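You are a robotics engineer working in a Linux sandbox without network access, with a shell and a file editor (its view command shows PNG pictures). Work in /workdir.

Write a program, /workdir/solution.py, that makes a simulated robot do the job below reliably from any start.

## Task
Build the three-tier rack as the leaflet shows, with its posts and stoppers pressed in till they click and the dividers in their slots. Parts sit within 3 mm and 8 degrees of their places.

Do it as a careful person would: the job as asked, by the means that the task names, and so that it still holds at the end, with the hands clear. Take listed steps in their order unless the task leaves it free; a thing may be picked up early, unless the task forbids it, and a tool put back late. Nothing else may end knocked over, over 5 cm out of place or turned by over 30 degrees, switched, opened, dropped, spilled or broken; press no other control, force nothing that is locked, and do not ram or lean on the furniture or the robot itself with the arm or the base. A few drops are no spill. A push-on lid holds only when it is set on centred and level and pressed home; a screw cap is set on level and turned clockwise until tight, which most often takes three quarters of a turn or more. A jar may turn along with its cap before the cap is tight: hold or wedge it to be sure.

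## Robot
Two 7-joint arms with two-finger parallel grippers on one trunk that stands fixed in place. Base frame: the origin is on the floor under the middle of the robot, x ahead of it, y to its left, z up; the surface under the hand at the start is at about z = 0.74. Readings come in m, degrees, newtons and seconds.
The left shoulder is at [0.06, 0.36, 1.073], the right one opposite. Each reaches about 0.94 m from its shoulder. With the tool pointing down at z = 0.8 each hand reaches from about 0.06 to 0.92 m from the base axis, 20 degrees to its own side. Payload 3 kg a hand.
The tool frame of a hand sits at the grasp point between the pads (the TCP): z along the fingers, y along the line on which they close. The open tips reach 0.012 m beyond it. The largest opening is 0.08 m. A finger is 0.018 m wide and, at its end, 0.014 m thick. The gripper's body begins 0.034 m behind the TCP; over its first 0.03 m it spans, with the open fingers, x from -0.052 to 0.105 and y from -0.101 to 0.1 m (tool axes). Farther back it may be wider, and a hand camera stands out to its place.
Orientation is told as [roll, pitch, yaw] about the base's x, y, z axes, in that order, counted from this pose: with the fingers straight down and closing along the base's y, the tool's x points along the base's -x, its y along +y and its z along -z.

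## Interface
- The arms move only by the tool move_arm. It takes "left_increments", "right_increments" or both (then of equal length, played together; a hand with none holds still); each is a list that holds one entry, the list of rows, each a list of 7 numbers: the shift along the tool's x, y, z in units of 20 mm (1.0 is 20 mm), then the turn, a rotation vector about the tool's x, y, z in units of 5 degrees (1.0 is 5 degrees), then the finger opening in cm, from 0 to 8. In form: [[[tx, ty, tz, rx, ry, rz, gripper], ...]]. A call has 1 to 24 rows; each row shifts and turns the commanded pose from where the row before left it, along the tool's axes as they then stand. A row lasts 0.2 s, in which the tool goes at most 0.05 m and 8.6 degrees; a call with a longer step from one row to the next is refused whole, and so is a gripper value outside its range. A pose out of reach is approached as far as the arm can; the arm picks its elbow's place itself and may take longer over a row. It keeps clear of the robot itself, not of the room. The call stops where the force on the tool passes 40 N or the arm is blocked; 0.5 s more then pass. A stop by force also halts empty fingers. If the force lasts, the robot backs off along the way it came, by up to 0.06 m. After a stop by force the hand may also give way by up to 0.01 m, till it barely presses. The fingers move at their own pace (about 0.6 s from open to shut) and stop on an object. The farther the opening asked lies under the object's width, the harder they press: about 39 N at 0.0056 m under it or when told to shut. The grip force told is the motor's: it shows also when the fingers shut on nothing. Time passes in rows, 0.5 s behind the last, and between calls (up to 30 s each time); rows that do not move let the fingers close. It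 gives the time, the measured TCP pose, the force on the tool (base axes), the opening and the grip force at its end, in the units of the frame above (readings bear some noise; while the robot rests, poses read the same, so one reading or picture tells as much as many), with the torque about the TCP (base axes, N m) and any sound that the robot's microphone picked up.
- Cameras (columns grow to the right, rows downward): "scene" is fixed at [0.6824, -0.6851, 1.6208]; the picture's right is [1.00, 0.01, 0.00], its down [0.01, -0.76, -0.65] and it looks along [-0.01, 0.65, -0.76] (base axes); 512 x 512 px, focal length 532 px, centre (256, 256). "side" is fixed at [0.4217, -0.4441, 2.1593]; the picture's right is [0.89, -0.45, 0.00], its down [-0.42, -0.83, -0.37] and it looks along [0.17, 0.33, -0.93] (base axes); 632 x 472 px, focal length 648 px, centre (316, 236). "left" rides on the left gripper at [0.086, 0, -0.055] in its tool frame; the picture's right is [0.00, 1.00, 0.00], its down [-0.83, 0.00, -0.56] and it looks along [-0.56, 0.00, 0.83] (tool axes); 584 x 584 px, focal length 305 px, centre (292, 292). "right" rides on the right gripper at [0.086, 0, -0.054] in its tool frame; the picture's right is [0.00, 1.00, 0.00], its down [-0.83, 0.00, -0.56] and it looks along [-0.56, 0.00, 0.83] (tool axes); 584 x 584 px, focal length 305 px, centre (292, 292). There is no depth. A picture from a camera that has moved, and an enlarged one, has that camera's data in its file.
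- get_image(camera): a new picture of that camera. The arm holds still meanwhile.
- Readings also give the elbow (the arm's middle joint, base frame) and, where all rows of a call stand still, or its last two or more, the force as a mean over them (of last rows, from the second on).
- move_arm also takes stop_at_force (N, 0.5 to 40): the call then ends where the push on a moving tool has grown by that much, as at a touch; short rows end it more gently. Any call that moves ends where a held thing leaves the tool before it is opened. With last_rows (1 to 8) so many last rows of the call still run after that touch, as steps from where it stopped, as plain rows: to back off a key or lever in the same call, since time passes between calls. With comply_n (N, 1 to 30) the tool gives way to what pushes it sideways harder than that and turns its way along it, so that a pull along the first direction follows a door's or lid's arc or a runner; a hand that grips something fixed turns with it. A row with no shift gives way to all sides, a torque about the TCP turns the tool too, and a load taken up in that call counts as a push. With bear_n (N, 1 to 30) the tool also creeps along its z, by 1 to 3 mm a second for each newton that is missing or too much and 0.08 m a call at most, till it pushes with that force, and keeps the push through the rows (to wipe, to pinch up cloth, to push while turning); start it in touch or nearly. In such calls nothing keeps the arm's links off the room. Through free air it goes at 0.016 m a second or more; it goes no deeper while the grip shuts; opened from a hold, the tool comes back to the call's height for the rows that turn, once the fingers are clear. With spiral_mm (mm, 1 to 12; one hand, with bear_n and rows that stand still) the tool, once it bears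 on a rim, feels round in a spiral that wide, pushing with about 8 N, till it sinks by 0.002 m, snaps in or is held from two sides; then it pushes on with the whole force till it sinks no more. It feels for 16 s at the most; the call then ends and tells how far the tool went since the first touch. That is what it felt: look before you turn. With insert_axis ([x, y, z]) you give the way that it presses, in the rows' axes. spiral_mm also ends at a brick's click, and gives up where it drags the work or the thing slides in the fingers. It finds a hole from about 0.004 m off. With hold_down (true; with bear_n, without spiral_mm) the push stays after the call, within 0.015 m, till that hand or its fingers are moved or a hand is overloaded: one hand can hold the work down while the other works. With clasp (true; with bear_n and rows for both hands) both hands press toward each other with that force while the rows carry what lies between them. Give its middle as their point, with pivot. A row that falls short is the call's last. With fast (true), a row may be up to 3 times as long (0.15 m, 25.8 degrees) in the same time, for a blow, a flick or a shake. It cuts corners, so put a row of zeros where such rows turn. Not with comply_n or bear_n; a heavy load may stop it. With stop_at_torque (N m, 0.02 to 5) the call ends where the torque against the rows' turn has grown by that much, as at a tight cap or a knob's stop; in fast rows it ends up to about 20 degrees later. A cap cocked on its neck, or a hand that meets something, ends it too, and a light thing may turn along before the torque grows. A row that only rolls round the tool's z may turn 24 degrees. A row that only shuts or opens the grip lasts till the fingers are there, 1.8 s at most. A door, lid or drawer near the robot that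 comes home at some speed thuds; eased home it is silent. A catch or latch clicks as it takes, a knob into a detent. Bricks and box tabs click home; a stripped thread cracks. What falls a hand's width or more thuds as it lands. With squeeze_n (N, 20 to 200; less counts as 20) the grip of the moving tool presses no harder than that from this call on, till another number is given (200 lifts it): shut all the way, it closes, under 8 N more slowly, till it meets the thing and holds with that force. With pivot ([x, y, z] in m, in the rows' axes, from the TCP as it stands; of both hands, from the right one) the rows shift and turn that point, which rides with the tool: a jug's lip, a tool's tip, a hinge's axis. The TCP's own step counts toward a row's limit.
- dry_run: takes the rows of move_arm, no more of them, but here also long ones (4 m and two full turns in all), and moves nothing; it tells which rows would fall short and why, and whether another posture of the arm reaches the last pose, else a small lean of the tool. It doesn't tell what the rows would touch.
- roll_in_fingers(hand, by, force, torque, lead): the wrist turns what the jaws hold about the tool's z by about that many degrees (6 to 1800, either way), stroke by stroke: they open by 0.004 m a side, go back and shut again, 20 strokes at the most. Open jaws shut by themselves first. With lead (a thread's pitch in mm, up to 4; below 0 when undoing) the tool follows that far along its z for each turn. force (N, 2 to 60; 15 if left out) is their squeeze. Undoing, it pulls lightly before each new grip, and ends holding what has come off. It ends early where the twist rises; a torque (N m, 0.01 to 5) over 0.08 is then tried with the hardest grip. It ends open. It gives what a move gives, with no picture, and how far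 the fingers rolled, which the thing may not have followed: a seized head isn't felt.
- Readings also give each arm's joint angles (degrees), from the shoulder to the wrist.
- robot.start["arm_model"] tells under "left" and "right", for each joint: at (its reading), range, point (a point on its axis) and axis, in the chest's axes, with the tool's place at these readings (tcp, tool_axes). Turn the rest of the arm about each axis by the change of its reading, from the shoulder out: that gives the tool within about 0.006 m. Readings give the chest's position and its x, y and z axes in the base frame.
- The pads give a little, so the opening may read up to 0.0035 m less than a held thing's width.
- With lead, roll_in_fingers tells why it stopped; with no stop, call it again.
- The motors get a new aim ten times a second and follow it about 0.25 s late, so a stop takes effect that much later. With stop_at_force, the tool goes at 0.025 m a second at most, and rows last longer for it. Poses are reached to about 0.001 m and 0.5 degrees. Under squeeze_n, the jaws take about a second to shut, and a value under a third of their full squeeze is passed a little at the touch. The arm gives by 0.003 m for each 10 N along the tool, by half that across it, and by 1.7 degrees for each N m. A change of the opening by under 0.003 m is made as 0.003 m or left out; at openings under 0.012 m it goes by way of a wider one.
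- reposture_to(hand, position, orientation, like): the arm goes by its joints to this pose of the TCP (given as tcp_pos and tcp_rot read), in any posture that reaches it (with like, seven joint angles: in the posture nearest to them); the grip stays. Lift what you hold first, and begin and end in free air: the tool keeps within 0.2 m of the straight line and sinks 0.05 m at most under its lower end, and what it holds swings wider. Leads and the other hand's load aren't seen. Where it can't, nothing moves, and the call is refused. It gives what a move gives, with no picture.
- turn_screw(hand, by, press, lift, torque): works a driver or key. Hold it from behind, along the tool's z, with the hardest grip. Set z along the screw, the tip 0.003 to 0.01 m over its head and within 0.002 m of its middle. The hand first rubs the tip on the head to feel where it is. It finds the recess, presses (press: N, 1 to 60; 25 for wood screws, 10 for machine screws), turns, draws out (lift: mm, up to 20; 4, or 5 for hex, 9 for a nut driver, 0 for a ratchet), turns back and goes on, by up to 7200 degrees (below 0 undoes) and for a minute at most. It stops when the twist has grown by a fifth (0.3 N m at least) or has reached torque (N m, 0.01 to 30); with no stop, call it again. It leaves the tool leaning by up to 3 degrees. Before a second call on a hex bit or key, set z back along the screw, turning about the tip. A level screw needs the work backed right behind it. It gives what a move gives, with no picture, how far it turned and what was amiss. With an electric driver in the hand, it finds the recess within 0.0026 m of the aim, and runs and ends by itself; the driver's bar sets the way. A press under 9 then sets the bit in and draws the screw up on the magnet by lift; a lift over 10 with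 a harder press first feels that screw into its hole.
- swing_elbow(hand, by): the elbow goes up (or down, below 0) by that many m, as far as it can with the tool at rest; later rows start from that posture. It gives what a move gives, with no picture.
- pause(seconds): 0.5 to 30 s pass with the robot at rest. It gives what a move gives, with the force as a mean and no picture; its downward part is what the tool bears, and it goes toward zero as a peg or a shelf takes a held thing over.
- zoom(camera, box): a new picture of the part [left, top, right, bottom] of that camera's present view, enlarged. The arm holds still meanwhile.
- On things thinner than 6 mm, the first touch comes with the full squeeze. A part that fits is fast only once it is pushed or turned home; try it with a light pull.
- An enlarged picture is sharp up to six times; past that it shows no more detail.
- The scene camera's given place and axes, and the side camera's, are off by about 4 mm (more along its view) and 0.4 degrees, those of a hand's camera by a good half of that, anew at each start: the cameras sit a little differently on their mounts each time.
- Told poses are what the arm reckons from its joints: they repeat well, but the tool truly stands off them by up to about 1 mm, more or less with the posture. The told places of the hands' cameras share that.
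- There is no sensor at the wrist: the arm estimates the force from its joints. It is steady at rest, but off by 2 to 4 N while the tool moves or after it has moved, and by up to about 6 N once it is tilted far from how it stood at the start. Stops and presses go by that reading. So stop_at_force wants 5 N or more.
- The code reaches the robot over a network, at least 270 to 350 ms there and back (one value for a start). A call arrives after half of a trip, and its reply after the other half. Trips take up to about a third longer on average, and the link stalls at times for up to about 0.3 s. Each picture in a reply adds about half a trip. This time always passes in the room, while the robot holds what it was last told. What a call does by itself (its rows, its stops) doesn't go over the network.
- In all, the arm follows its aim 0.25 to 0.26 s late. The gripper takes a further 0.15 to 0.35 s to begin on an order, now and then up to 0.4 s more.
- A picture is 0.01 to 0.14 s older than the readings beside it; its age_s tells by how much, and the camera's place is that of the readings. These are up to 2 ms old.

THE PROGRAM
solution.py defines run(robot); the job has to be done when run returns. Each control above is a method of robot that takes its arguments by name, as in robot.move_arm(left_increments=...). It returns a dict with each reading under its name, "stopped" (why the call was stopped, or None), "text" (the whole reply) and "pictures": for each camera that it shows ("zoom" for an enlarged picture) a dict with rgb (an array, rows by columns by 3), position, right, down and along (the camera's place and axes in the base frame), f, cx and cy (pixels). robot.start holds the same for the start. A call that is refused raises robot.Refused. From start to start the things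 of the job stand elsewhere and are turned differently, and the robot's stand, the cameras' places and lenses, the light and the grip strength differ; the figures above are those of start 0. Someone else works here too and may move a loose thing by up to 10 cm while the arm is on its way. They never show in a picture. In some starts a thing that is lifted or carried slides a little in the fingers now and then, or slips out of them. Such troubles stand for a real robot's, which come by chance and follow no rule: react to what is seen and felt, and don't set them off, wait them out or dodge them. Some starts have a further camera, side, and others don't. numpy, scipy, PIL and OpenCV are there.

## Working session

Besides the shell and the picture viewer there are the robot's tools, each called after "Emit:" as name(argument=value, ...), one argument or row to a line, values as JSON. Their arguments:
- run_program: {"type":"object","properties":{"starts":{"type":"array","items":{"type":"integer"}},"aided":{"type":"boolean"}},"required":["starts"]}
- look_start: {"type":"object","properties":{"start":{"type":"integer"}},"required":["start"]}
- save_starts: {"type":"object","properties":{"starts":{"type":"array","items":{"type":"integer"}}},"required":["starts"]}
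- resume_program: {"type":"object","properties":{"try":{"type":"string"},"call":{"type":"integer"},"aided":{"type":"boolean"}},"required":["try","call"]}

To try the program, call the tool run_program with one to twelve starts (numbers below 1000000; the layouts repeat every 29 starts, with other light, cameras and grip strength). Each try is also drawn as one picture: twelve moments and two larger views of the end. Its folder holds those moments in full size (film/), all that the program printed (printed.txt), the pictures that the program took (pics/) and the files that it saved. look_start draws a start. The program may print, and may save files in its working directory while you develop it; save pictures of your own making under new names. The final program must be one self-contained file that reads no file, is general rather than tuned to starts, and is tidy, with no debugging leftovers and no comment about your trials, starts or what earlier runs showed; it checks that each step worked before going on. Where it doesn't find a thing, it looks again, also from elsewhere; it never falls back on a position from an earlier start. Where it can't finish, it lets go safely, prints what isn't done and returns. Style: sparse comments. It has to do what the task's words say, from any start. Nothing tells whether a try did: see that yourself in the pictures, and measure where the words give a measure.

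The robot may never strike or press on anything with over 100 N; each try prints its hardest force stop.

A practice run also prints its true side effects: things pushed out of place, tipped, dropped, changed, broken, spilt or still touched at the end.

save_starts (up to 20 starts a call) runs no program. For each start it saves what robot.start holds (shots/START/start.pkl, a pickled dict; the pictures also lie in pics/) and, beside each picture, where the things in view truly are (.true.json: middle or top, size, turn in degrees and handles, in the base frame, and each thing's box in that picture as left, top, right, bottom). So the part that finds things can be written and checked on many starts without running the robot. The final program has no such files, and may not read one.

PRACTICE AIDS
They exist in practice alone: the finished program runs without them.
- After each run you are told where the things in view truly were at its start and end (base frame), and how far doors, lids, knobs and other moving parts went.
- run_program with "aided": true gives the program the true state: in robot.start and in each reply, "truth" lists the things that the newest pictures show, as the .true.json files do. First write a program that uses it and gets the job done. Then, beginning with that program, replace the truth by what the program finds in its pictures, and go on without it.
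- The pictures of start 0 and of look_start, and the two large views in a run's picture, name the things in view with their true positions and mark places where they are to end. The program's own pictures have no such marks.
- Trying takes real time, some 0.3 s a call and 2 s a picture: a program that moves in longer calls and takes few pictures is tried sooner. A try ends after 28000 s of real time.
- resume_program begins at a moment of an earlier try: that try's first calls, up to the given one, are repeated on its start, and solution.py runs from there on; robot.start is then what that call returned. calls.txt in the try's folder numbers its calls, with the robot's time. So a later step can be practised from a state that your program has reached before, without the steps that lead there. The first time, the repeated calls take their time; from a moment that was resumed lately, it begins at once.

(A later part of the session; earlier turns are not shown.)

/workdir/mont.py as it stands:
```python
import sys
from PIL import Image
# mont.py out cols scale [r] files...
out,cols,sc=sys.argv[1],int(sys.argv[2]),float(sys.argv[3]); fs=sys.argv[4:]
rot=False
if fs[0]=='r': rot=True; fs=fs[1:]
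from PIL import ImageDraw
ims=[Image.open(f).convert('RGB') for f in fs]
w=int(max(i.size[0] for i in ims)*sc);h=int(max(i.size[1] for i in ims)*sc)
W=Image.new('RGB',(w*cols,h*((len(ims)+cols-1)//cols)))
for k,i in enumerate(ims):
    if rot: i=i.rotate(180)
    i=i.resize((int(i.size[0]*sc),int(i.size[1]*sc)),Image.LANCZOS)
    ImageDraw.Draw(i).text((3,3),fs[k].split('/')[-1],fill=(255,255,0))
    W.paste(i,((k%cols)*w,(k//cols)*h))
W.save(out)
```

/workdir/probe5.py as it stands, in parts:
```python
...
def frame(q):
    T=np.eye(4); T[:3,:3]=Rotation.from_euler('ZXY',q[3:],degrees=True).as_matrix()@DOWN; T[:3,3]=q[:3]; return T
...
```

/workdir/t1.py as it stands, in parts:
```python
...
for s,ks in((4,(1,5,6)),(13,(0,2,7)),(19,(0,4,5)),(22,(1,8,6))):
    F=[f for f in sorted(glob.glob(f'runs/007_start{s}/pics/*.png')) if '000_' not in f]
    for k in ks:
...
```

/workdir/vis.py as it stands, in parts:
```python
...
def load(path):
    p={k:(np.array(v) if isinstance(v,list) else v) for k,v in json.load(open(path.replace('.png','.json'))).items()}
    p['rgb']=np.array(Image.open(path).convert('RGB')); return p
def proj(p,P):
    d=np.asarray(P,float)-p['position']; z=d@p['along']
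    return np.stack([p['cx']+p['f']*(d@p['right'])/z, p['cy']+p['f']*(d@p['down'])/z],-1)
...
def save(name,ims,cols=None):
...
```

View /tmp/m.png

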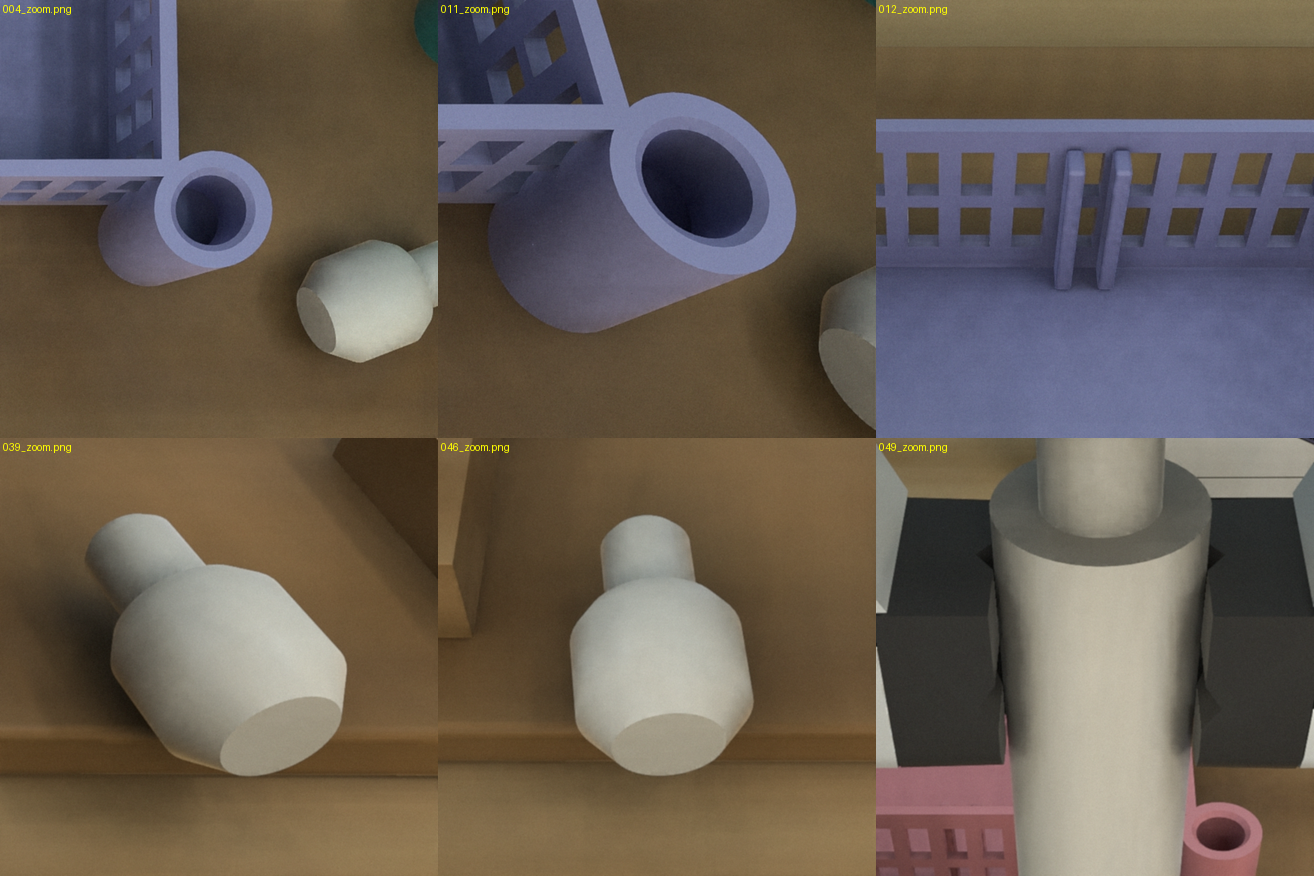

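```bash
cd /workdir && cat > src/10_geometry.py <<'EOF'
"""Builds the three-tier rack: finds the parts with the hand cameras, plans each grasp and checks each step."""
import itertools

import cv2
import numpy as np
from scipy import ndimage
from scipy.spatial import ConvexHull
from scipy.spatial.transform import Rotation

MM = 0.001
DEG = np.pi / 180
UP = np.array([0.0, 0.0, 1.0])
DOWN = np.diag([-1.0, 1.0, -1.0])

TABLE = 0.740
BOARD = 0.749
HOLDER = 0.7645
TRAY_HEIGHT = 0.040
TIER = 0.105
PEG = 0.014
SOCKETS = [(x, y) for x in (-0.099, 0.099) for y in (-0.069, 0.069)]
SLOTS = (-0.030, 0.030)
TRAYS = ('lavender', 'pink', 'teal')


def pose(place=(0, 0, 0), turn=None):
    result = np.eye(4)
    result[:3, 3] = place
    if turn is not None:
        result[:3, :3] = turn
    return result


def spin(vector):
    return Rotation.from_rotvec(vector).as_matrix()


def flat(x, y, z, yaw=0.0):
    return pose((x, y, z), spin(UP * yaw * DEG))


def inverse(frame):
    return pose(-frame[:3, :3].T @ frame[:3, 3], frame[:3, :3].T)


def apply(frame, points):
    return np.asarray(points, float) @ frame[:3, :3].T + frame[:3, 3]


def unit(vector):
    return vector / np.maximum(np.linalg.norm(vector, axis=-1, keepdims=True), 1e-12)


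def wrap(angle, period=360):
    return (angle + period / 2) % period - period / 2


def heading(vector):
    return np.arctan2(vector[..., 1], vector[..., 0]) / DEG


def lean(frame):
    return np.arccos(np.clip(frame[2, 2], -1, 1)) / DEG


def swing(start, end):
    """The shortest turn from one direction to another."""
    axis = np.cross(start, end)
    return spin(unit(axis) * np.arctan2(np.linalg.norm(axis), start @ end))


class Solid:
    """A convex piece."""

    def __init__(self, points):
        self.points = np.array(points, float)
        self.planes = np.unique(ConvexHull(self.points).equations.round(7), axis=0)
        self.middle = self.points.mean(0)
        self.radius = np.linalg.norm(self.points - self.middle, axis=1).max()

    def entry(self, origin, rays):
        """How far each ray goes before it enters the piece, infinite where it misses."""
        result = np.full(len(rays), np.inf)
        offset = self.middle - origin
        near = np.flatnonzero(offset @ offset - (rays @ offset) ** 2 < self.radius ** 2)
        if len(near):
            rate = rays[near] @ self.planes[:, :3].T
            gap = self.planes[:, :3] @ origin + self.planes[:, 3]
            reach = -gap / np.where(np.abs(rate) < 1e-9, 1e-9, rate)
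            enter = np.where(rate < 0, reach, -np.inf).max(1)
            leave = np.where(rate >= 0, reach, np.inf).min(1)
            result[near] = np.where((enter < leave) & (enter > 0), enter, np.inf)
        return result

    def cloud(self, spacing):
        low, high = self.points.min(0), self.points.max(0)
        axes = [np.linspace(a, b, int(np.ceil((b - a) / spacing)) + 1) for a, b in zip(low, high)]
        grid = np.stack(np.meshgrid(*axes), -1).reshape(-1, 3)
        depth = (grid @ self.planes[:, :3].T + self.planes[:, 3]).max(1)
        return np.vstack([self.points[::1 + len(self.points) // 40], grid[(depth < 1e-5) & (depth > -0.6 * spacing)]])


def block(xs, ys, zs):
    return Solid(np.array(list(itertools.product(xs, ys, zs))) * MM)


def turned(profile, x=0.0, y=0.0):
    """A lathed piece from (height, radius) pairs in mm."""
    angles = np.arange(32) * np.pi / 16
    return Solid([(x + r * MM * np.cos(a), y + r * MM * np.sin(a), z * MM) for z, r in profile for a in angles])


SHAPES = {
    'tray': [block((-93, 93), (-63, 63), (0, 4))]
            + [block((-93, 93), (s * 60, s * 63), (0, 40)) for s in (-1, 1)]
            + [block((s * 90, s * 93), (-63, 63), (0, 40)) for s in (-1, 1)]
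            + [turned([(0, 10.5), (40, 10.5)], x, y) for x, y in SOCKETS],
    'divider': [block((-59.5, 59.5), (-2, 2), (0, 40))],
    'post': [turned([(0, 4.5), (1.5, 6), (14, 6)]), turned([(14, 9), (79, 9)]), turned([(79, 5), (88, 5), (91, 3)])],
    'stopper': [turned([(0, 4.5), (1.5, 6), (14, 6)]), turned([(14, 8), (17, 11), (28.5, 11), (33, 7)])],
}


class Thing:
    """A part of the kit. Its frame lies at its underside, or at the tip of its lower peg."""

    def __init__(self, kind, colour, frame):
        self.kind, self.colour, self.pose = kind, colour, frame
        self.solids = SHAPES[kind]
        self.tray = None

    @property
    def middle(self):
        return apply(self.pose, UP * {'post': 0.0455, 'stopper': 0.0225}.get(self.kind, 0.02))

    def __str__(self):
        return f'{self.colour} {self.kind}'


PALM = [block((-20, 20), (-101, 101), (-110, -34)), block((-52, -20), (-17, 17), (-85, -46))]
WRIST = [block((75, 110), (-13, 13), (-84, -50)), block((20, 100), (-13, 13), (-105, -70)),
         turned([(-270, 48), (-110, 48)]), turned([(-160, 30), (-116, 30)], -0.043, 0.043)]


def fingers(opening):
    return [Solid([(x * MM, side * (opening / 2 + y * MM), z * MM) for x in (-9, 9)
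                   for y, z in ((0, 12), (12, 12), (14.5, 9), (14.5, -7), (26, -22), (26, -34), (0, -34))])
            for side in (-1, 1)]
EOF
cat > dev.py <<'EOF'
import json,glob,pickle,numpy as np,cv2
from PIL import Image
from vis import load,save
def src(*names,g=None):
    g=g if g is not None else {}
    for f in sorted(glob.glob('/workdir/src/*.py')):
        if not names or any(n in f for n in names): exec(compile(open(f).read(),f,'exec'),g)
    return g
def truth(s):
    th={}
    for f in glob.glob(f'/workdir/shots/{s%29}/pics/*.true.json'):
        for t in json.load(open(f))['things']: th[(t['name'],tuple(t['centre']))]=t
    return list(th.values())
def true_things(G,s):
    out=[]
    for t in truth(s):
        c=t['centre']; n=t['name']
        if 'tray' in n: out.append(G['Thing']('tray',n.split()[0],G['flat'](c[0],c[1],c[2]-.02,t['yaw'])))
        if 'divider' in n: out.append(G['Thing']('divider','yellow',G['flat'](c[0],c[1],c[2]-.02,t['yaw']+90)))
        if 'post' in n: out.append(G['Thing']('post','white',G['flat'](c[0],c[1],c[2]-.0455)))
    return out
EOF
python - <<'EOF'
import json
print(json.dumps(json.load(open('/workdir/shots/23/pics/000_scene.true.json')))[:1500])
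EOF
ls runs/007_start23/pics | tr '\n' ' '; cat runs/007_start23/calls.txt | head -5 | cut -c1-300
```

```text
{"time_s": 0.0, "things": [{"name": "lavender rack tray", "centre": [0.745, -0.05, 0.769], "size": [0.219, 0.159, 0.04], "yaw": -90.0, "tilt": 0, "foot_top_z": [0.749, 0.789], "box": [249, 246, 365, 362]}, {"name": "pink rack tray", "centre": [0.783, 0.215, 0.769], "size": [0.219, 0.159, 0.04], "yaw": -90.0, "tilt": 0, "foot_top_z": [0.749, 0.789], "box": [321, 182, 420, 274]}, {"name": "teal rack tray", "centre": [0.79, -0.315, 0.769], "size": [0.219, 0.159, 0.04], "yaw": -90.0, "tilt": 0, "foot_top_z": [0.749, 0.789], "box": [191, 348, 336, 511]}, {"name": "yellow divider", "centre": [0.627, -0.24, 0.769], "size": [0.004, 0.119, 0.04], "yaw": -90.0, "tilt": 0, "foot_top_z": [0.749, 0.789], "box": [179, 327, 236, 364]}, {"name": "yellow divider", "centre": [0.627, -0.292, 0.769], "size": [0.004, 0.119, 0.04], "yaw": -90.0, "tilt": 0, "foot_top_z": [0.749, 0.789], "box": [163, 349, 221, 387]}, {"name": "yellow divider", "centre": [0.627, -0.344, 0.769], "size": [0.004, 0.119, 0.04], "yaw": -90.0, "tilt": 0, "foot_top_z": [0.749, 0.789], "box": [145, 371, 205, 412]}, {"name": "yellow divider", "centre": [0.627, -0.396, 0.769], "size": [0.004, 0.119, 0.04], "yaw": -90.0, "tilt": 0, "foot_top_z": [0.749, 0.789], "box": [126, 396, 188, 438]}, {"name": "white rack post", "centre": [0.59, 0.305, 0.796], "size": [0.018, 0.018, 0.091], "yaw": 180.0, "tilt": 0, "foot_top_z": [0.751, 0.842], "box": [307, 153, 317, 181]}, {"name": "white rack post", "centre": [0.59, 0.253, 0.796], "size
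000_left.json 000_left.png 000_right.json 000_right.png 000_scene.json 000_scene.png 000_side.json 000_side.png 002_left.json 002_left.png 003_right.json 003_right.png 006_left.json 006_left.png 007_right.json 007_right.png 009_left.json 009_left.png 010_right.json 010_right.png 013_left.json 013_left.png 014_right.json 014_right.png 016_left.json 016_left.png 017_right.json 017_right.png 020_left.json 020_left.png 021_right.json 021_right.png 1 2.1 s move_arm
2 2.4 s get_image
3 2.9 s get_image
4 5.7 s move_arm
5 6.0 s get_image
```

```bash
cd /workdir && python mont.py /tmp/m.png 5 0.55 r $(ls runs/007_start19/pics/0[0-2]*_left.png | grep -v 000) $(ls runs/007_start19/pics/0[0-2]*_right.png | grep -v 000)
cat > t_col.py <<'EOF'
from dev import *
from vis import proj
G=src('10_')
def labels(p,things,step=3):
    v,u=np.mgrid[0:584:step,0:584:step]; u=u.ravel(); v=v.ravel()
    r=G['unit'](p['along']+np.outer((u+.5-p['cx'])/p['f'],p['right'])+np.outer((v+.5-p['cy'])/p['f'],p['down']))
    best=np.full(len(r),np.inf); lab=np.zeros(len(r),int)
    names=['','lavender','pink','teal','yellow','white']
    for t in things:
        I=G['inverse'](t.pose); o=G['apply'](I,p['position']); rr=r@I[:3,:3].T
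        for s in t.solids:
            e=s.entry(o,rr); m=e<best; best[m]=e[m]; lab[m]=names.index(t.colour)
    n=int(np.sqrt(len(r)))
    P=p['position']+r*((0.749-p['position'][2])/r[:,2])[:,None]
    return lab.reshape(n,n),P.reshape(n,n,3)
rows=[]
for s in range(29):
    th=true_things(G,s); pc=np.mean([t.pose[:3,3] for t in th if t.kind=='post'],0)
    fs=[f'shots/{s}/pics/000_{c}.png' for c in('left','right')]+[f for f in sorted(glob.glob(f'runs/007_start{s}/pics/*.png')) if '000' not in f.split('/')[-1]]
    for f in fs:
        p=load(f); lab,P=labels(p,th); rgb=cv2.GaussianBlur(p['rgb'].astype(np.float32),(0,0),.8)[::3,::3]
        hand=np.zeros(lab.shape,bool); hand[400//3:]=1
        for k in range(6):
            m=cv2.erode((lab==k).astype(np.uint8),np.ones((3,3) if k else (9,9),np.uint8))>0
            if k==0: m&=(P[...,0]>pc[0]-.09)&(P[...,0]<pc[0]+.24)&(P[...,1]<pc[1]+.1)&(P[...,1]>pc[1]-.65)
            rows.append((s,f,k,rgb[m&~hand]))
pickle.dump(rows,open('/tmp/cols.pkl','wb'))
for s in range(29):
    out=f'{s:2d} '
    for k in (0,5,1,2,4):
        x=np.vstack([r[3] for r in rows if r[0]==s and r[2]==k])
        if len(x)<10: out+=' '*24+'|'; continue
        u=np.log((x[:,0]+4)/(x[:,1]+4)); v=np.log((x[:,2]+4)/(x[:,1]+4))
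        out+=f'{np.median(u):5.2f} {np.median(v):5.2f} {np.median(x[:,1]):3.0f} {np.percentile(v,95 if k==0 else 20):5.2f}   |'
    print(out)
EOF
python t_col.py
```

```text
 0  0.19 -0.30  89 -0.23   | 0.01 -0.04 139 -0.06   |-0.03  0.31 102  0.27   | 0.37  0.08  79  0.05   | 0.24 -1.15  71 -1.24   |
 1  0.18 -0.28  92 -0.05   |-0.00 -0.03 142 -0.04   |-0.03  0.34 102  0.28   | 0.39  0.10  72  0.05   | 0.21 -1.10  79 -1.21   |
 2  0.14 -0.32 115 -0.26   |-0.01 -0.06 175 -0.08   |-0.07  0.29 120  0.26   | 0.34  0.08 103  0.04   | 0.16 -1.15  96 -1.24   |
 3  0.22 -0.35 122 -0.25   | 0.05 -0.06 185 -0.09   |-0.00  0.27 132  0.25   | 0.41  0.05 102  0.01   | 0.27 -1.17  93 -1.26   |
 4  0.24 -0.27  83 -0.13   | 0.06 -0.04 113 -0.07   |-0.02  0.37  92  0.31   | 0.44  0.12  80  0.06   | 0.24 -1.09  68 -1.32   |
 5  0.19 -0.36 115 -0.26   | 0.03 -0.09 172 -0.10   |-0.03  0.27 119  0.24   | 0.41  0.03  94 -0.00   | 0.22 -0.89  90 -1.10   |
 6  0.17 -0.30  99 -0.24   |-0.01 -0.01 148 -0.02   |-0.06  0.33 108  0.31   | 0.37  0.12  83  0.08   | 0.22 -1.16  92 -1.24   |
 7  0.16 -0.30  93 -0.18   | 0.03 -0.05 165 -0.06   |-0.05  0.34 100  0.30   | 0.40  0.08  81  0.04   | 0.21 -0.95  86 -1.22   |
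 8  0.23 -0.39 110 -0.32   | 0.09 -0.14 173 -0.16   | 0.03  0.23 115  0.18   | 0.43 -0.00  93 -0.05   | 0.25 -1.06  84 -1.25   |
 9  0.18 -0.32  95 -0.18   | 0.03 -0.08 151 -0.11   |-0.03  0.29 102  0.25   | 0.39  0.06  82 -0.01   | 0.21 -1.19  86 -1.29   |
10  0.19 -0.31 104 -0.25   | 0.02 -0.07 170 -0.09   |-0.03  0.29 113  0.26   | 0.39  0.07  92  0.01   | 0.22 -1.05  85 -1.14   |
11  0.20 -0.34 116 -0.16   | 0.04 -0.05 179 -0.06   |-0.01  0.30 125  0.27   | 0.41  0.08 100  0.04   | 0.23 -1.15 103 -1.25   |
12  0.17 -0.32 112 -0.24   |-0.02 -0.02 166 -0.04   |-0.04  0.32 117  0.27   | 0.37  0.10  86  0.05   | 0.24 -1.11 108 -1.20   |
13  0.27 -0.38  78 -0.29   | 0.09 -0.12 108 -0.16   | 0.02  0.27  86  0.22   | 0.46  0.01  74 -0.01   | 0.30 -1.23  64 -1.47   |
14  0.12 -0.28 116 -0.21   |-0.00 -0.04 210 -0.04   |-0.07  0.31 128  0.26   | 0.34  0.08 111  0.05   | 0.16 -1.07  98 -1.17   |
15  0.20 -0.29 108 -0.21   |-0.00 -0.02 179 -0.03   |-0.03  0.33 115  0.31   | 0.40  0.09  85  0.06   | 0.25 -1.15  98 -1.24   |
16  0.18 -0.26  95 -0.18   |-0.02  0.01 160 -0.00   |-0.04  0.37  99  0.34   | 0.37  0.13  83  0.10   | 0.24 -0.97  76 -1.12   |
17  0.20 -0.33 109 -0.26   | 0.03 -0.05 136 -0.08   |-0.02  0.29 119  0.26   | 0.38  0.08  99  0.05   | 0.25 -1.22  88 -1.40   |
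18  0.24 -0.33  96 -0.27   | 0.03 -0.04 125 -0.07   | 0.01  0.29 100  0.26   | 0.43  0.08  79  0.03   | 0.30 -1.09  91 -1.26   |
19  0.24 -0.41 104 -0.26   | 0.08 -0.12 114 -0.17   | 0.00  0.25 118  0.18   | 0.42  0.04  87 -0.02   | 0.27 -1.24  97 -1.45   |
20  0.17 -0.24 106 -0.00   | 0.00  0.02 158  0.00   |-0.04  0.37 121  0.32   | 0.38  0.12  84  0.10   | 0.21 -1.07  88 -1.15   |
21  0.15 -0.29  84 -0.20   |-0.03 -0.02 108 -0.05   |-0.05  0.31  95  0.27   | 0.34  0.12  73  0.07   | 0.23 -1.21  70 -1.40   |
22  0.15 -0.27  88 -0.21   |-0.03  0.00 133 -0.03   |-0.09  0.35  99  0.33   | 0.34  0.12  88  0.10   | 0.20 -1.15  68 -1.33   |
23  0.20 -0.36  84 -0.24   | 0.04 -0.10 103 -0.15   |-0.03  0.26  96  0.23   | 0.40  0.04  77 -0.00   | 0.24 -1.23  74 -1.48   |
24  0.16 -0.28 102 -0.21   |-0.05  0.02 156 -0.01   |-0.06  0.35 112  0.32   | 0.33  0.13  80  0.09   | 0.21 -1.05  97 -1.14   |
25  0.19 -0.34 105 -0.23   | 0.03 -0.06 163 -0.08   |-0.03  0.31 115  0.27   | 0.39  0.07  88  0.05   | 0.19 -0.88 116 -1.05   |
26  0.20 -0.36 111 -0.23   | 0.02 -0.05 162 -0.09   |-0.02  0.27 113  0.24   | 0.41  0.06  92  0.01   | 0.25 -1.03  93 -1.20   |
27  0.22 -0.29 100 -0.22   | 0.07 -0.03 142 -0.05   | 0.01  0.32 113  0.29   | 0.44  0.09  88  0.06   | 0.24 -1.02 101 -1.09   |
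28  0.15 -0.29  95 -0.21   |-0.04 -0.03 141 -0.05   |-0.08  0.32 115  0.30   | 0.34  0.09  93  0.07   | 0.19 -1.08  84 -1.27   |
```

View /tmp/m.png

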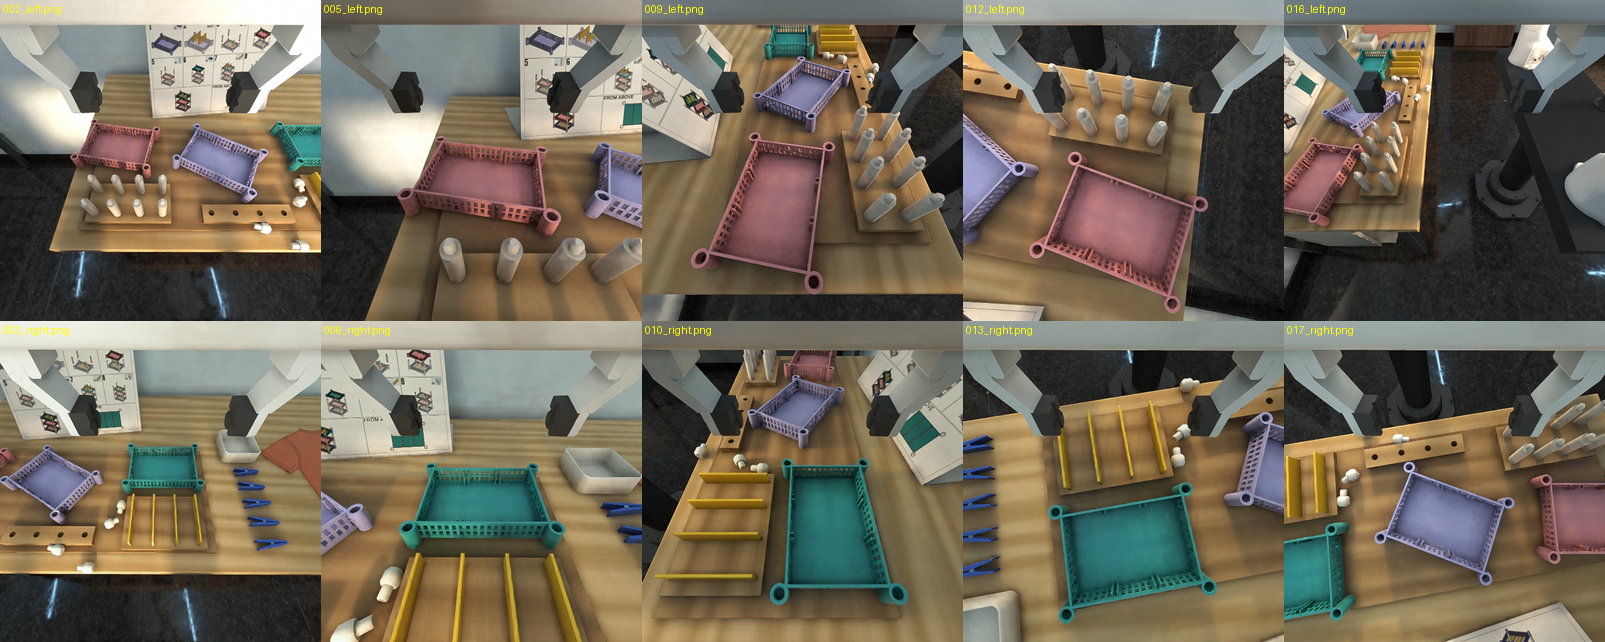

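```bash
cd /workdir && cat > src/20_vision.py <<'EOF'


def ramp(value, zero, one):
    return np.clip((value - zero) / (one - zero), 0, 1)


def sample(image, pixels):
    """Bilinear values at picture coordinates, shaped (rows, columns, 2)."""
    at = (pixels - 0.5).astype(np.float32)
    return cv2.remap(image, at[..., 0], at[..., 1], cv2.INTER_LINEAR, borderMode=cv2.BORDER_REPLICATE)


def nudge(frame, twist):
    """The motion by a small shift and turn given in the axes of a frame."""
    return frame @ pose(twist[:3], spin(twist[3:])) @ inverse(frame)


def spread(shift, turn):
    return np.concatenate([np.broadcast_to(shift, 3) * MM, np.broadcast_to(turn, 3) * DEG])


def camera_pose(picture):
    axes = np.column_stack([picture['right'], picture['down'], picture['along']])
    return pose(picture['position'], Rotation.from_matrix(axes).as_matrix())


class Eye:
    """A hand camera's mounting error and colour cast."""

    def __init__(self):
        self.trim = np.eye(4)
        self.woods = []


class Shot:
    def __init__(self, picture, eye, hands, wood=None):
        self.eye, self.hands = eye, hands
        self.told = camera_pose(picture)
        self.drift = np.eye(4)
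        self.f = picture['f']
        self.centre = np.array([picture['cx'], picture['cy']], float)
        self.rgb = cv2.GaussianBlur(np.asarray(picture['rgb'], np.float32), (0, 0), 0.7)
        self.size = np.array(self.rgb.shape[1::-1])
        self.wood = self.find_wood() if wood is None else wood
        self.maps = {}

    @property
    def pose(self):
        return self.told @ self.eye.trim @ self.drift

    def project(self, points):
        local = apply(inverse(self.pose), points)
        depth = local[..., 2]
        return self.centre + self.f * local[..., :2] / np.maximum(depth, 1e-3)[..., None], depth

    def rays(self, pixels):
        local = np.concatenate([(pixels - self.centre) / self.f, np.ones_like(pixels[..., :1])], -1)
        return unit(local) @ self.pose[:3, :3].T

    def within(self, pixels, margin=3):
        return ((pixels > margin) & (pixels < self.size - margin)).all(-1)

    def chroma(self, rgb):
        red, green, blue = np.moveaxis(np.log(rgb + 4), -1, 0)
        return red - green, blue - green, rgb[..., 1]

    def find_wood(self):
        """The table's colour, which serves as the white balance."""
        u, v, light = self.chroma(self.rgb[::4, ::4])
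        wood = (u > 0.03) & (u < 0.38) & (v < -0.15) & (v > -0.6) & (light > 35) & (light < 215)
        if wood.mean() > 0.04:
            self.eye.woods.append([np.median(channel[wood]) for channel in (u, v, light)])
        if not self.eye.woods:
            return np.array([0.19, -0.32, 100.0])
        return (np.median(self.eye.woods, axis=0) + self.eye.woods[-1]) / 2

    def likeness(self, colour):
        """How much each pixel looks like this colour, from 0 to 1."""
        if colour not in self.maps:
            u, v, light = self.chroma(self.rgb)
            u, v, light = u - self.wood[0] + 0.18, v - self.wood[1] - 0.28, light / self.wood[2]
            if colour == 'white':
                warm = (u - v) / 0.46
                value = (ramp(warm, 0.80, 0.35) * ramp(warm, -0.65, -0.35)
                         * ramp(np.abs(u + 0.63 * v), 0.26, 0.13) * ramp(light, 0.38, 0.62))
            elif colour == 'lavender':
                value = ramp(v, 0.06, 0.22) * ramp(v, 0.85, 0.65) * ramp(u, 0.26, 0.12) * ramp(u, -0.45, -0.25)
                value = value * ramp(light, 0.15, 0.3)
            elif colour == 'pink':
                value = ramp(u + 0.63 * v, 0.12, 0.32) * ramp(u, 0.12, 0.26) * ramp(v, -0.2, -0.08)
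                value = value * ramp(light, 0.1, 0.2)
            elif colour == 'teal':
                value = ramp(u, -0.2, -0.5) * ramp(v, 0.55, 0.35) * ramp(v, -0.45, -0.25)
            else:
                value = ramp(v + 1.2 * u, -0.24, -0.48) * ramp(u, -0.12, 0.02)
            self.maps[colour] = value.astype(np.float32)
        return self.maps[colour]

    def cast(self, rays, frame, solids):
        back = inverse(frame)
        origin, local = apply(back, self.pose[:3, 3]), rays @ back[:3, :3].T
        return np.min([solid.entry(origin, local) for solid in solids], axis=0)

    def cover(self, bodies, grow=0):
        """The pixels that these posed solids take up."""
        mask = np.zeros(self.size[::-1], np.uint8)
        for frame, solids in bodies:
            for solid in solids:
                local = apply(inverse(self.pose) @ frame, solid.points)
                front, behind = local[local[:, 2] > 0.004], local[local[:, 2] <= 0.004]
                if len(front):
                    cuts = [a + (b - a) * (a[2] - 0.004) / (a[2] - b[2]) for a in front[:8] for b in behind[:8]]
                    local = np.vstack([front, *cuts])
                    pixels = np.clip(self.centre + self.f * local[:, :2] / local[:, 2:], -20000, 20000)
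                    cv2.fillConvexPoly(mask, cv2.convexHull(pixels.astype(np.int32)), 1)
        if grow:
            mask = cv2.dilate(mask, np.ones((2 * grow + 1, 2 * grow + 1), np.uint8))
        return mask

    def outline(self, thing, scene):
        """Points on the thing's silhouette that should show, with their pixels and outward normals."""
        points, normals = [], []
        for solid in thing.solids:
            corners = apply(thing.pose, solid.points)
            pixels, depth = self.project(corners)
            if depth.min() < 0.02 or (pixels.max(0) < 0).any() or (pixels.min(0) > self.size).any():
                continue
            a = cv2.convexHull(pixels.astype(np.float32), returnPoints=False).ravel()
            b = np.roll(a, -1)
            run = pixels[b] - pixels[a]
            length = np.linalg.norm(run, axis=1)
            ends = np.cumsum(length)
            stops = np.arange(1.0, ends[-1], max(3.0, 1.5 * MM * self.f / depth.mean()))
            side = np.searchsorted(ends, stops)
            part = (1 - (ends[side] - stops) / length[side])[:, None]
            normal = unit(run[side])[:, ::-1] * (1, -1)
            outward = np.sign(((pixels[a[side]] - pixels[a].mean(0)) * normal).sum(1))
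            points.append(corners[a[side]] * (1 - part) + corners[b[side]] * part)
            normals.append(normal * outward[:, None])
        if not points:
            return np.zeros((0, 3)), np.zeros((0, 2)), np.zeros((0, 2))
        points, normals = np.vstack(points), np.vstack(normals)
        pixels, depth = self.project(points)
        keep = self.within(pixels, 6)
        points, normals, pixels, depth = points[keep], normals[keep], pixels[keep], depth[keep]
        outside = self.rays(pixels + normals * np.maximum(2, MM * self.f / depth)[:, None])
        direct = self.rays(pixels)
        distance = np.linalg.norm(points - self.pose[:3, 3], axis=1)
        clear = np.ones(len(points), bool)
        for other in scene:
            hit = self.cast(outside, other.pose, other.solids)
            clear &= np.isinf(hit) if other.colour == thing.colour else hit > distance
            if other is not thing:
                clear &= self.cast(direct, other.pose, other.solids) > distance - MM
        for frame, solids in self.hands:
            clear &= np.isinf(self.cast(outside, frame, solids)) & (self.cast(direct, frame, solids) > distance)
        return points[clear], pixels[clear], normals[clear]

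    def edges(self, thing, scene, span):
        """How far the seen edge lies outside the expected one in m, and how that changes as each point moves."""
        points, pixels, normals = self.outline(thing, scene)
        if not len(points):
            return points, points, np.zeros(0), np.zeros(0)
        local = apply(inverse(self.pose), points)
        grain = local[:, 2] / self.f
        step = np.maximum(span / grain, 2.5) / 10
        ticks = np.arange(-16, 17)
        line = pixels[:, None] + normals[:, None] * (step[:, None] * ticks)[..., None]
        total = np.cumsum(sample(self.likeness(thing.colour), line), axis=1)
        at = np.arange(6, 27)
        drop = (total[:, at - 1] - total[:, at - 5]) / 4 - (total[:, at + 6] - total[:, at]) / 6
        best = np.argmax(drop * (1 - 0.002 * ticks[at] ** 2), axis=1)
        found = (drop[np.arange(len(best)), best] > 0.3) & (best > 0) & (best < 20)
        offset = ticks[at][best] * step

        fine = np.maximum(0.5, step / 2)[:, None] * np.arange(-6, 7)
        line = pixels[:, None] + normals[:, None] * (offset[:, None] + fine)[..., None]
        change = np.diff(sample(self.rgb, line) ** 1.5, axis=1)
        way = unit(change[:, 2:-2].sum(1))
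        slope = (change * way[:, None]).sum(2)
        slope = np.maximum(slope - 0.4 * slope[:, 2:-2].max(1, keepdims=True), 0) + 1e-6
        offset = offset + (slope * (fine[:, 1:] + fine[:, :-1]) / 2).sum(1) / slope.sum(1)

        across = np.column_stack([normals, -(normals * local[:, :2]).sum(1) / local[:, 2]]) @ self.pose[:3, :3].T
        return points, across, np.where(found, offset * grain, np.nan), grain


class Loose:
    """Things that a fit may move as one, about a frame and within a prior spread."""

    def __init__(self, things, frame, sigma):
        self.things, self.frame, self.sigma = things, frame, sigma


def fit(shots, scene, groups, spans=(6, 3, 1.5), drifts=None, trim=None):
    """Lays the outlines of the groups on the pictures. Gives each thing's count of points and the share that fit."""
    drifts = drifts or {}
    eyes = list({id(shot.eye): shot.eye for shot in shots}.values()) if trim is not None else []
    owners = [*groups, *drifts, *eyes]
    column = {id(owner): 6 * k for k, owner in enumerate(owners)}
    sigma = np.concatenate([group.sigma for group in groups] + list(drifts.values()) + [trim] * len(eyes))
    sigma = np.maximum(sigma, 1e-7)
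    total = np.zeros(len(sigma))

    def lever(points, across, frame):
        return np.hstack([across @ frame[:3, :3], np.cross(points - frame[:3, 3], across) @ frame[:3, :3]])

    for span in spans:
        blocks, tally = [], {thing: [0, 0] for group in groups for thing in group.things}
        for shot, group in itertools.product(shots, groups):
            for thing in group.things:
                points, across, offset, grain = shot.edges(thing, scene, span * MM)
                tally[thing][0] += len(offset)
                found = np.isfinite(offset)
                if found.sum() < 4:
                    continue
                points, across = points[found], across[found]
                rows = np.zeros((len(points), len(sigma)))
                rows[:, column[id(group)]:][:, :6] = lever(points, across, group.frame)
                for owner in (shot, shot.eye):
                    if id(owner) in column:
                        rows[:, column[id(owner)]:][:, :6] = -lever(points, across, shot.pose)
                noise = np.hypot(0.12 * MM, 0.35 * grain[found])
                blocks.append((thing, rows * sigma, offset[found], noise, min(1.0, 25 / len(points))))
        if not blocks:
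            break
        rows, offset, noise = (np.concatenate([entry[k] for entry in blocks]) for k in (1, 2, 3))
        share = np.concatenate([np.full(len(entry[2]), entry[4]) for entry in blocks])
        move = np.zeros(len(sigma))
        for width in (0.6, 0.3, 0.15, 0.08):
            scale = np.maximum(width * span * MM, 2 * noise)
            weight = share / noise ** 2 / (1 + ((offset - rows @ move) / scale) ** 2) ** 2
            move = np.linalg.solve(rows.T @ (rows * weight[:, None]) + np.eye(len(sigma)),
                                   rows.T @ (offset * weight) - total)
        total += move
        for thing, rows, offset, noise, _ in blocks:
            tally[thing][1] += int((np.abs(offset - rows @ move) < 0.3 * MM + 2 * noise).sum())
        for owner, twist in zip(owners, (move * sigma).reshape(-1, 6)):
            if isinstance(owner, Loose):
                motion = nudge(owner.frame, twist)
                owner.frame = pose(apply(motion, owner.frame[:3, 3]), owner.frame[:3, :3])
                for thing in owner.things:
                    thing.pose = motion @ thing.pose
            elif isinstance(owner, Shot):
                owner.drift = owner.drift @ nudge(np.eye(4), twist)
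            else:
                owner.trim = owner.trim @ nudge(np.eye(4), twist)
    return {thing: (seen, good / max(seen, 1)) for thing, (seen, good) in tally.items()}
EOF
cat >> dev.py <<'EOF'
def mount(G,s,side):
    d=pickle.load(open(f'/workdir/shots/{s%29}/start.pkl','rb'))
    from scipy.spatial.transform import Rotation as Ro
    T=G['pose'](d[side+'_tcp_pos'],Ro.from_euler('xyz',d[side+'_tcp_rot'],degrees=True).as_matrix()@G['DOWN'])
    return G['inverse'](T)@G['camera_pose'](d['pictures'][side])
def survey_shots(G,s):
    eyes={k:G['Eye']() for k in('left','right')}; shots=[]
    for f in sorted(glob.glob(f'/workdir/runs/007_start{s}/pics/*.png')):
        if '/000_' in f: continue
        side='left' if 'left' in f else 'right'; p=load(f)
        T=G['camera_pose'](p)@G['inverse'](mount(G,s,side))
        sh=G['Shot'](p,eyes[side],[(T,G['fingers'](0.08)+G['PALM'][:1])]); sh.name=f.split('/')[-1]; shots.append(sh)
    return eyes,shots
def overlay(sh,things,scene,span=None,scale=1):
    im=cv2.resize(np.clip(sh.rgb,0,255).astype(np.uint8),None,fx=scale,fy=scale,interpolation=cv2.INTER_CUBIC)
    for t in things:
        P,px,n=sh.outline(t,scene)
        if span: _,_,off,gr=sh.edges(t,scene,span)
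        for i,q in enumerate(px):
            c=(0,255,0) if not span or np.isfinite(off[i]) else (255,0,0)
            cv2.circle(im,tuple(int(round((v*scale-.5)*8)) for v in q),6,c,-1,cv2.LINE_AA,3)
    return im
EOF
cat > t_fit.py <<'EOF'
from dev import *
import time,sys
G=src('10_','20_'); globals().update(G)
np.set_printoptions(precision=2,suppress=True,linewidth=170)
for s in (23,4,13,17,19,21,22,28):
    eyes,shots=survey_shots(G,s); th=true_things(G,s); T0=[t.pose.copy() for t in th]
    t0=time.time()
    groups=[Loose([t],pose(t.middle),spread((10,10,.3),(0.05,0.05,5 if t.kind!='post' else 0))) for t in th]
    q=fit(shots,th,groups,(8,4,2,1.5),{sh:spread(.4,.04) for sh in shots},spread(2.5,.25))
    err={k:np.array([(t.pose[:3,3]-T[:3,3])*1000 for t,T in zip(th,T0) if t.kind==k]) for k in('tray','post','divider')}
    print(s,f'{time.time()-t0:.1f}s',*[f"{k} {e.mean(0)} sd {e.std(0)[:2]} q {np.mean([q[t][1] for t in th if t.kind==k]):.2f}" for k,e in err.items()])
    print('    ',*[f"{k} {e.trim[:3,3]*1000} {Rotation.from_matrix(e.trim[:3,:3]).as_rotvec(degrees=True)}" for k,e in eyes.items()],'drift',np.abs([sh.drift[:3,3]*1000 for sh in shots]).max(0))
    if s==19: save('/tmp/m.png',[overlay(shots[k],th,th,.002,1.4)[::-1,::-1] for k in (2,7)])
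EOF
python t_fit.py
```

```text
23 2.0s tray [ 0.31 -0.81  0.76] sd [0.06 0.56] q 0.78 post [0.13 0.06 0.01] sd [0.09 0.21] q 0.81 divider [-0.04 -1.32 -0.59] sd [0.1  0.04] q 0.53
     left [-0.46 -2.58 -3.48] [ 0.16 -0.03 -0.09] right [-2.59 -1.3   0.8 ] [ 0.12  0.08 -0.05] drift [0.88 0.84 0.42]
4 1.5s tray [ 0.01 -0.32  0.71] sd [0.31 1.09] q 0.79 post [-0.88  1.09  0.07] sd [0.35 0.45] q 0.69 divider [-0.59 -1.17 -0.69] sd [0.27 0.18] q 0.51
     left [-1.83 -2.75 -0.61] [-0.16 -0.03  0.15] right [-1.87 -1.83 -0.49] [-0.15 -0.08  0.25] drift [0.95 1.19 0.72]
13 1.6s tray [ 0.25 -0.73  0.73] sd [0.03 1.07] q 0.79 post [-0.35  0.42  0.04] sd [0.26 0.31] q 0.80 divider [-0.33 -1.57 -0.64] sd [0.26 0.07] q 0.55
     left [-2.04  0.23 -2.46] [-0.05  0.13  0.  ] right [-0.76 -1.65  2.02] [-0.16  0.19 -0.11] drift [0.87 0.85 0.28]
17 1.4s tray [ 1.1  -0.62  1.02] sd [0.69 1.23] q 0.81 post [-0.15  0.22  0.01] sd [0.28 0.34] q 0.81 divider [ 1.04 -1.16 -0.78] sd [0.35 0.17] q 0.55
     left [-0.06 -4.18  1.64] [-0.01  0.13 -0.19] right [ 2.12 -0.61  1.03] [0.1  0.14 0.08] drift [1.12 0.91 0.77]
19 1.5s tray [ 0.34 -0.27  0.9 ] sd [0.09 1.14] q 0.80 post [-0.18  0.7   0.04] sd [0.23 0.36] q 0.71 divider [-0.39 -1.38 -0.8 ] sd [0.29 0.14] q 0.53
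     left [ 1.04 -2.22 -1.52] [-0.06  0.09 -0.04] right [ 0.52  0.13 -3.26] [ 0.08  0.08 -0.2 ] drift [1.06 0.64 0.8 ]
21 1.5s tray [0.01 0.14 0.7 ] sd [0.29 1.  ] q 0.79 post [-0.94  1.12  0.18] sd [0.14 0.29] q 0.82 divider [-0.51 -1.03 -0.9 ] sd [0.06 0.15] q 0.53
     left [-0.56 -3.83  0.13] [-0.13  0.13 -0.2 ] right [-2.64 -0.94  3.91] [-0.04 -0.04 -0.28] drift [0.62 1.08 0.52]
22 1.5s tray [ 0.23 -0.42  0.84] sd [0.09 0.94] q 0.80 post [-0.26  0.49  0.12] sd [0.1  0.17] q 0.81 divider [-0.04 -1.21 -0.93] sd [0.2  0.18] q 0.54
     left [-1.84 -0.3  -5.08] [-0.02  0.08  0.01] right [ 1.28 -2.54  2.06] [0.07 0.19 0.05] drift [1.   0.87 0.25]
28 1.6s tray [ 1.04 -1.07  0.99] sd [0.53 0.96] q 0.83 post [ 0.26  0.29 -0.02] sd [0.25 0.35] q 0.83 divider [ 0.77 -1.91 -0.72] sd [0.31 0.1 ] q 0.55
     left [ 0.82 -1.11 -0.88] [-0.27  0.08 -0.32] right [-0.73 -0.11 -0.67] [-0.26 -0.16 -0.01] drift [0.81 0.64 0.73]
```

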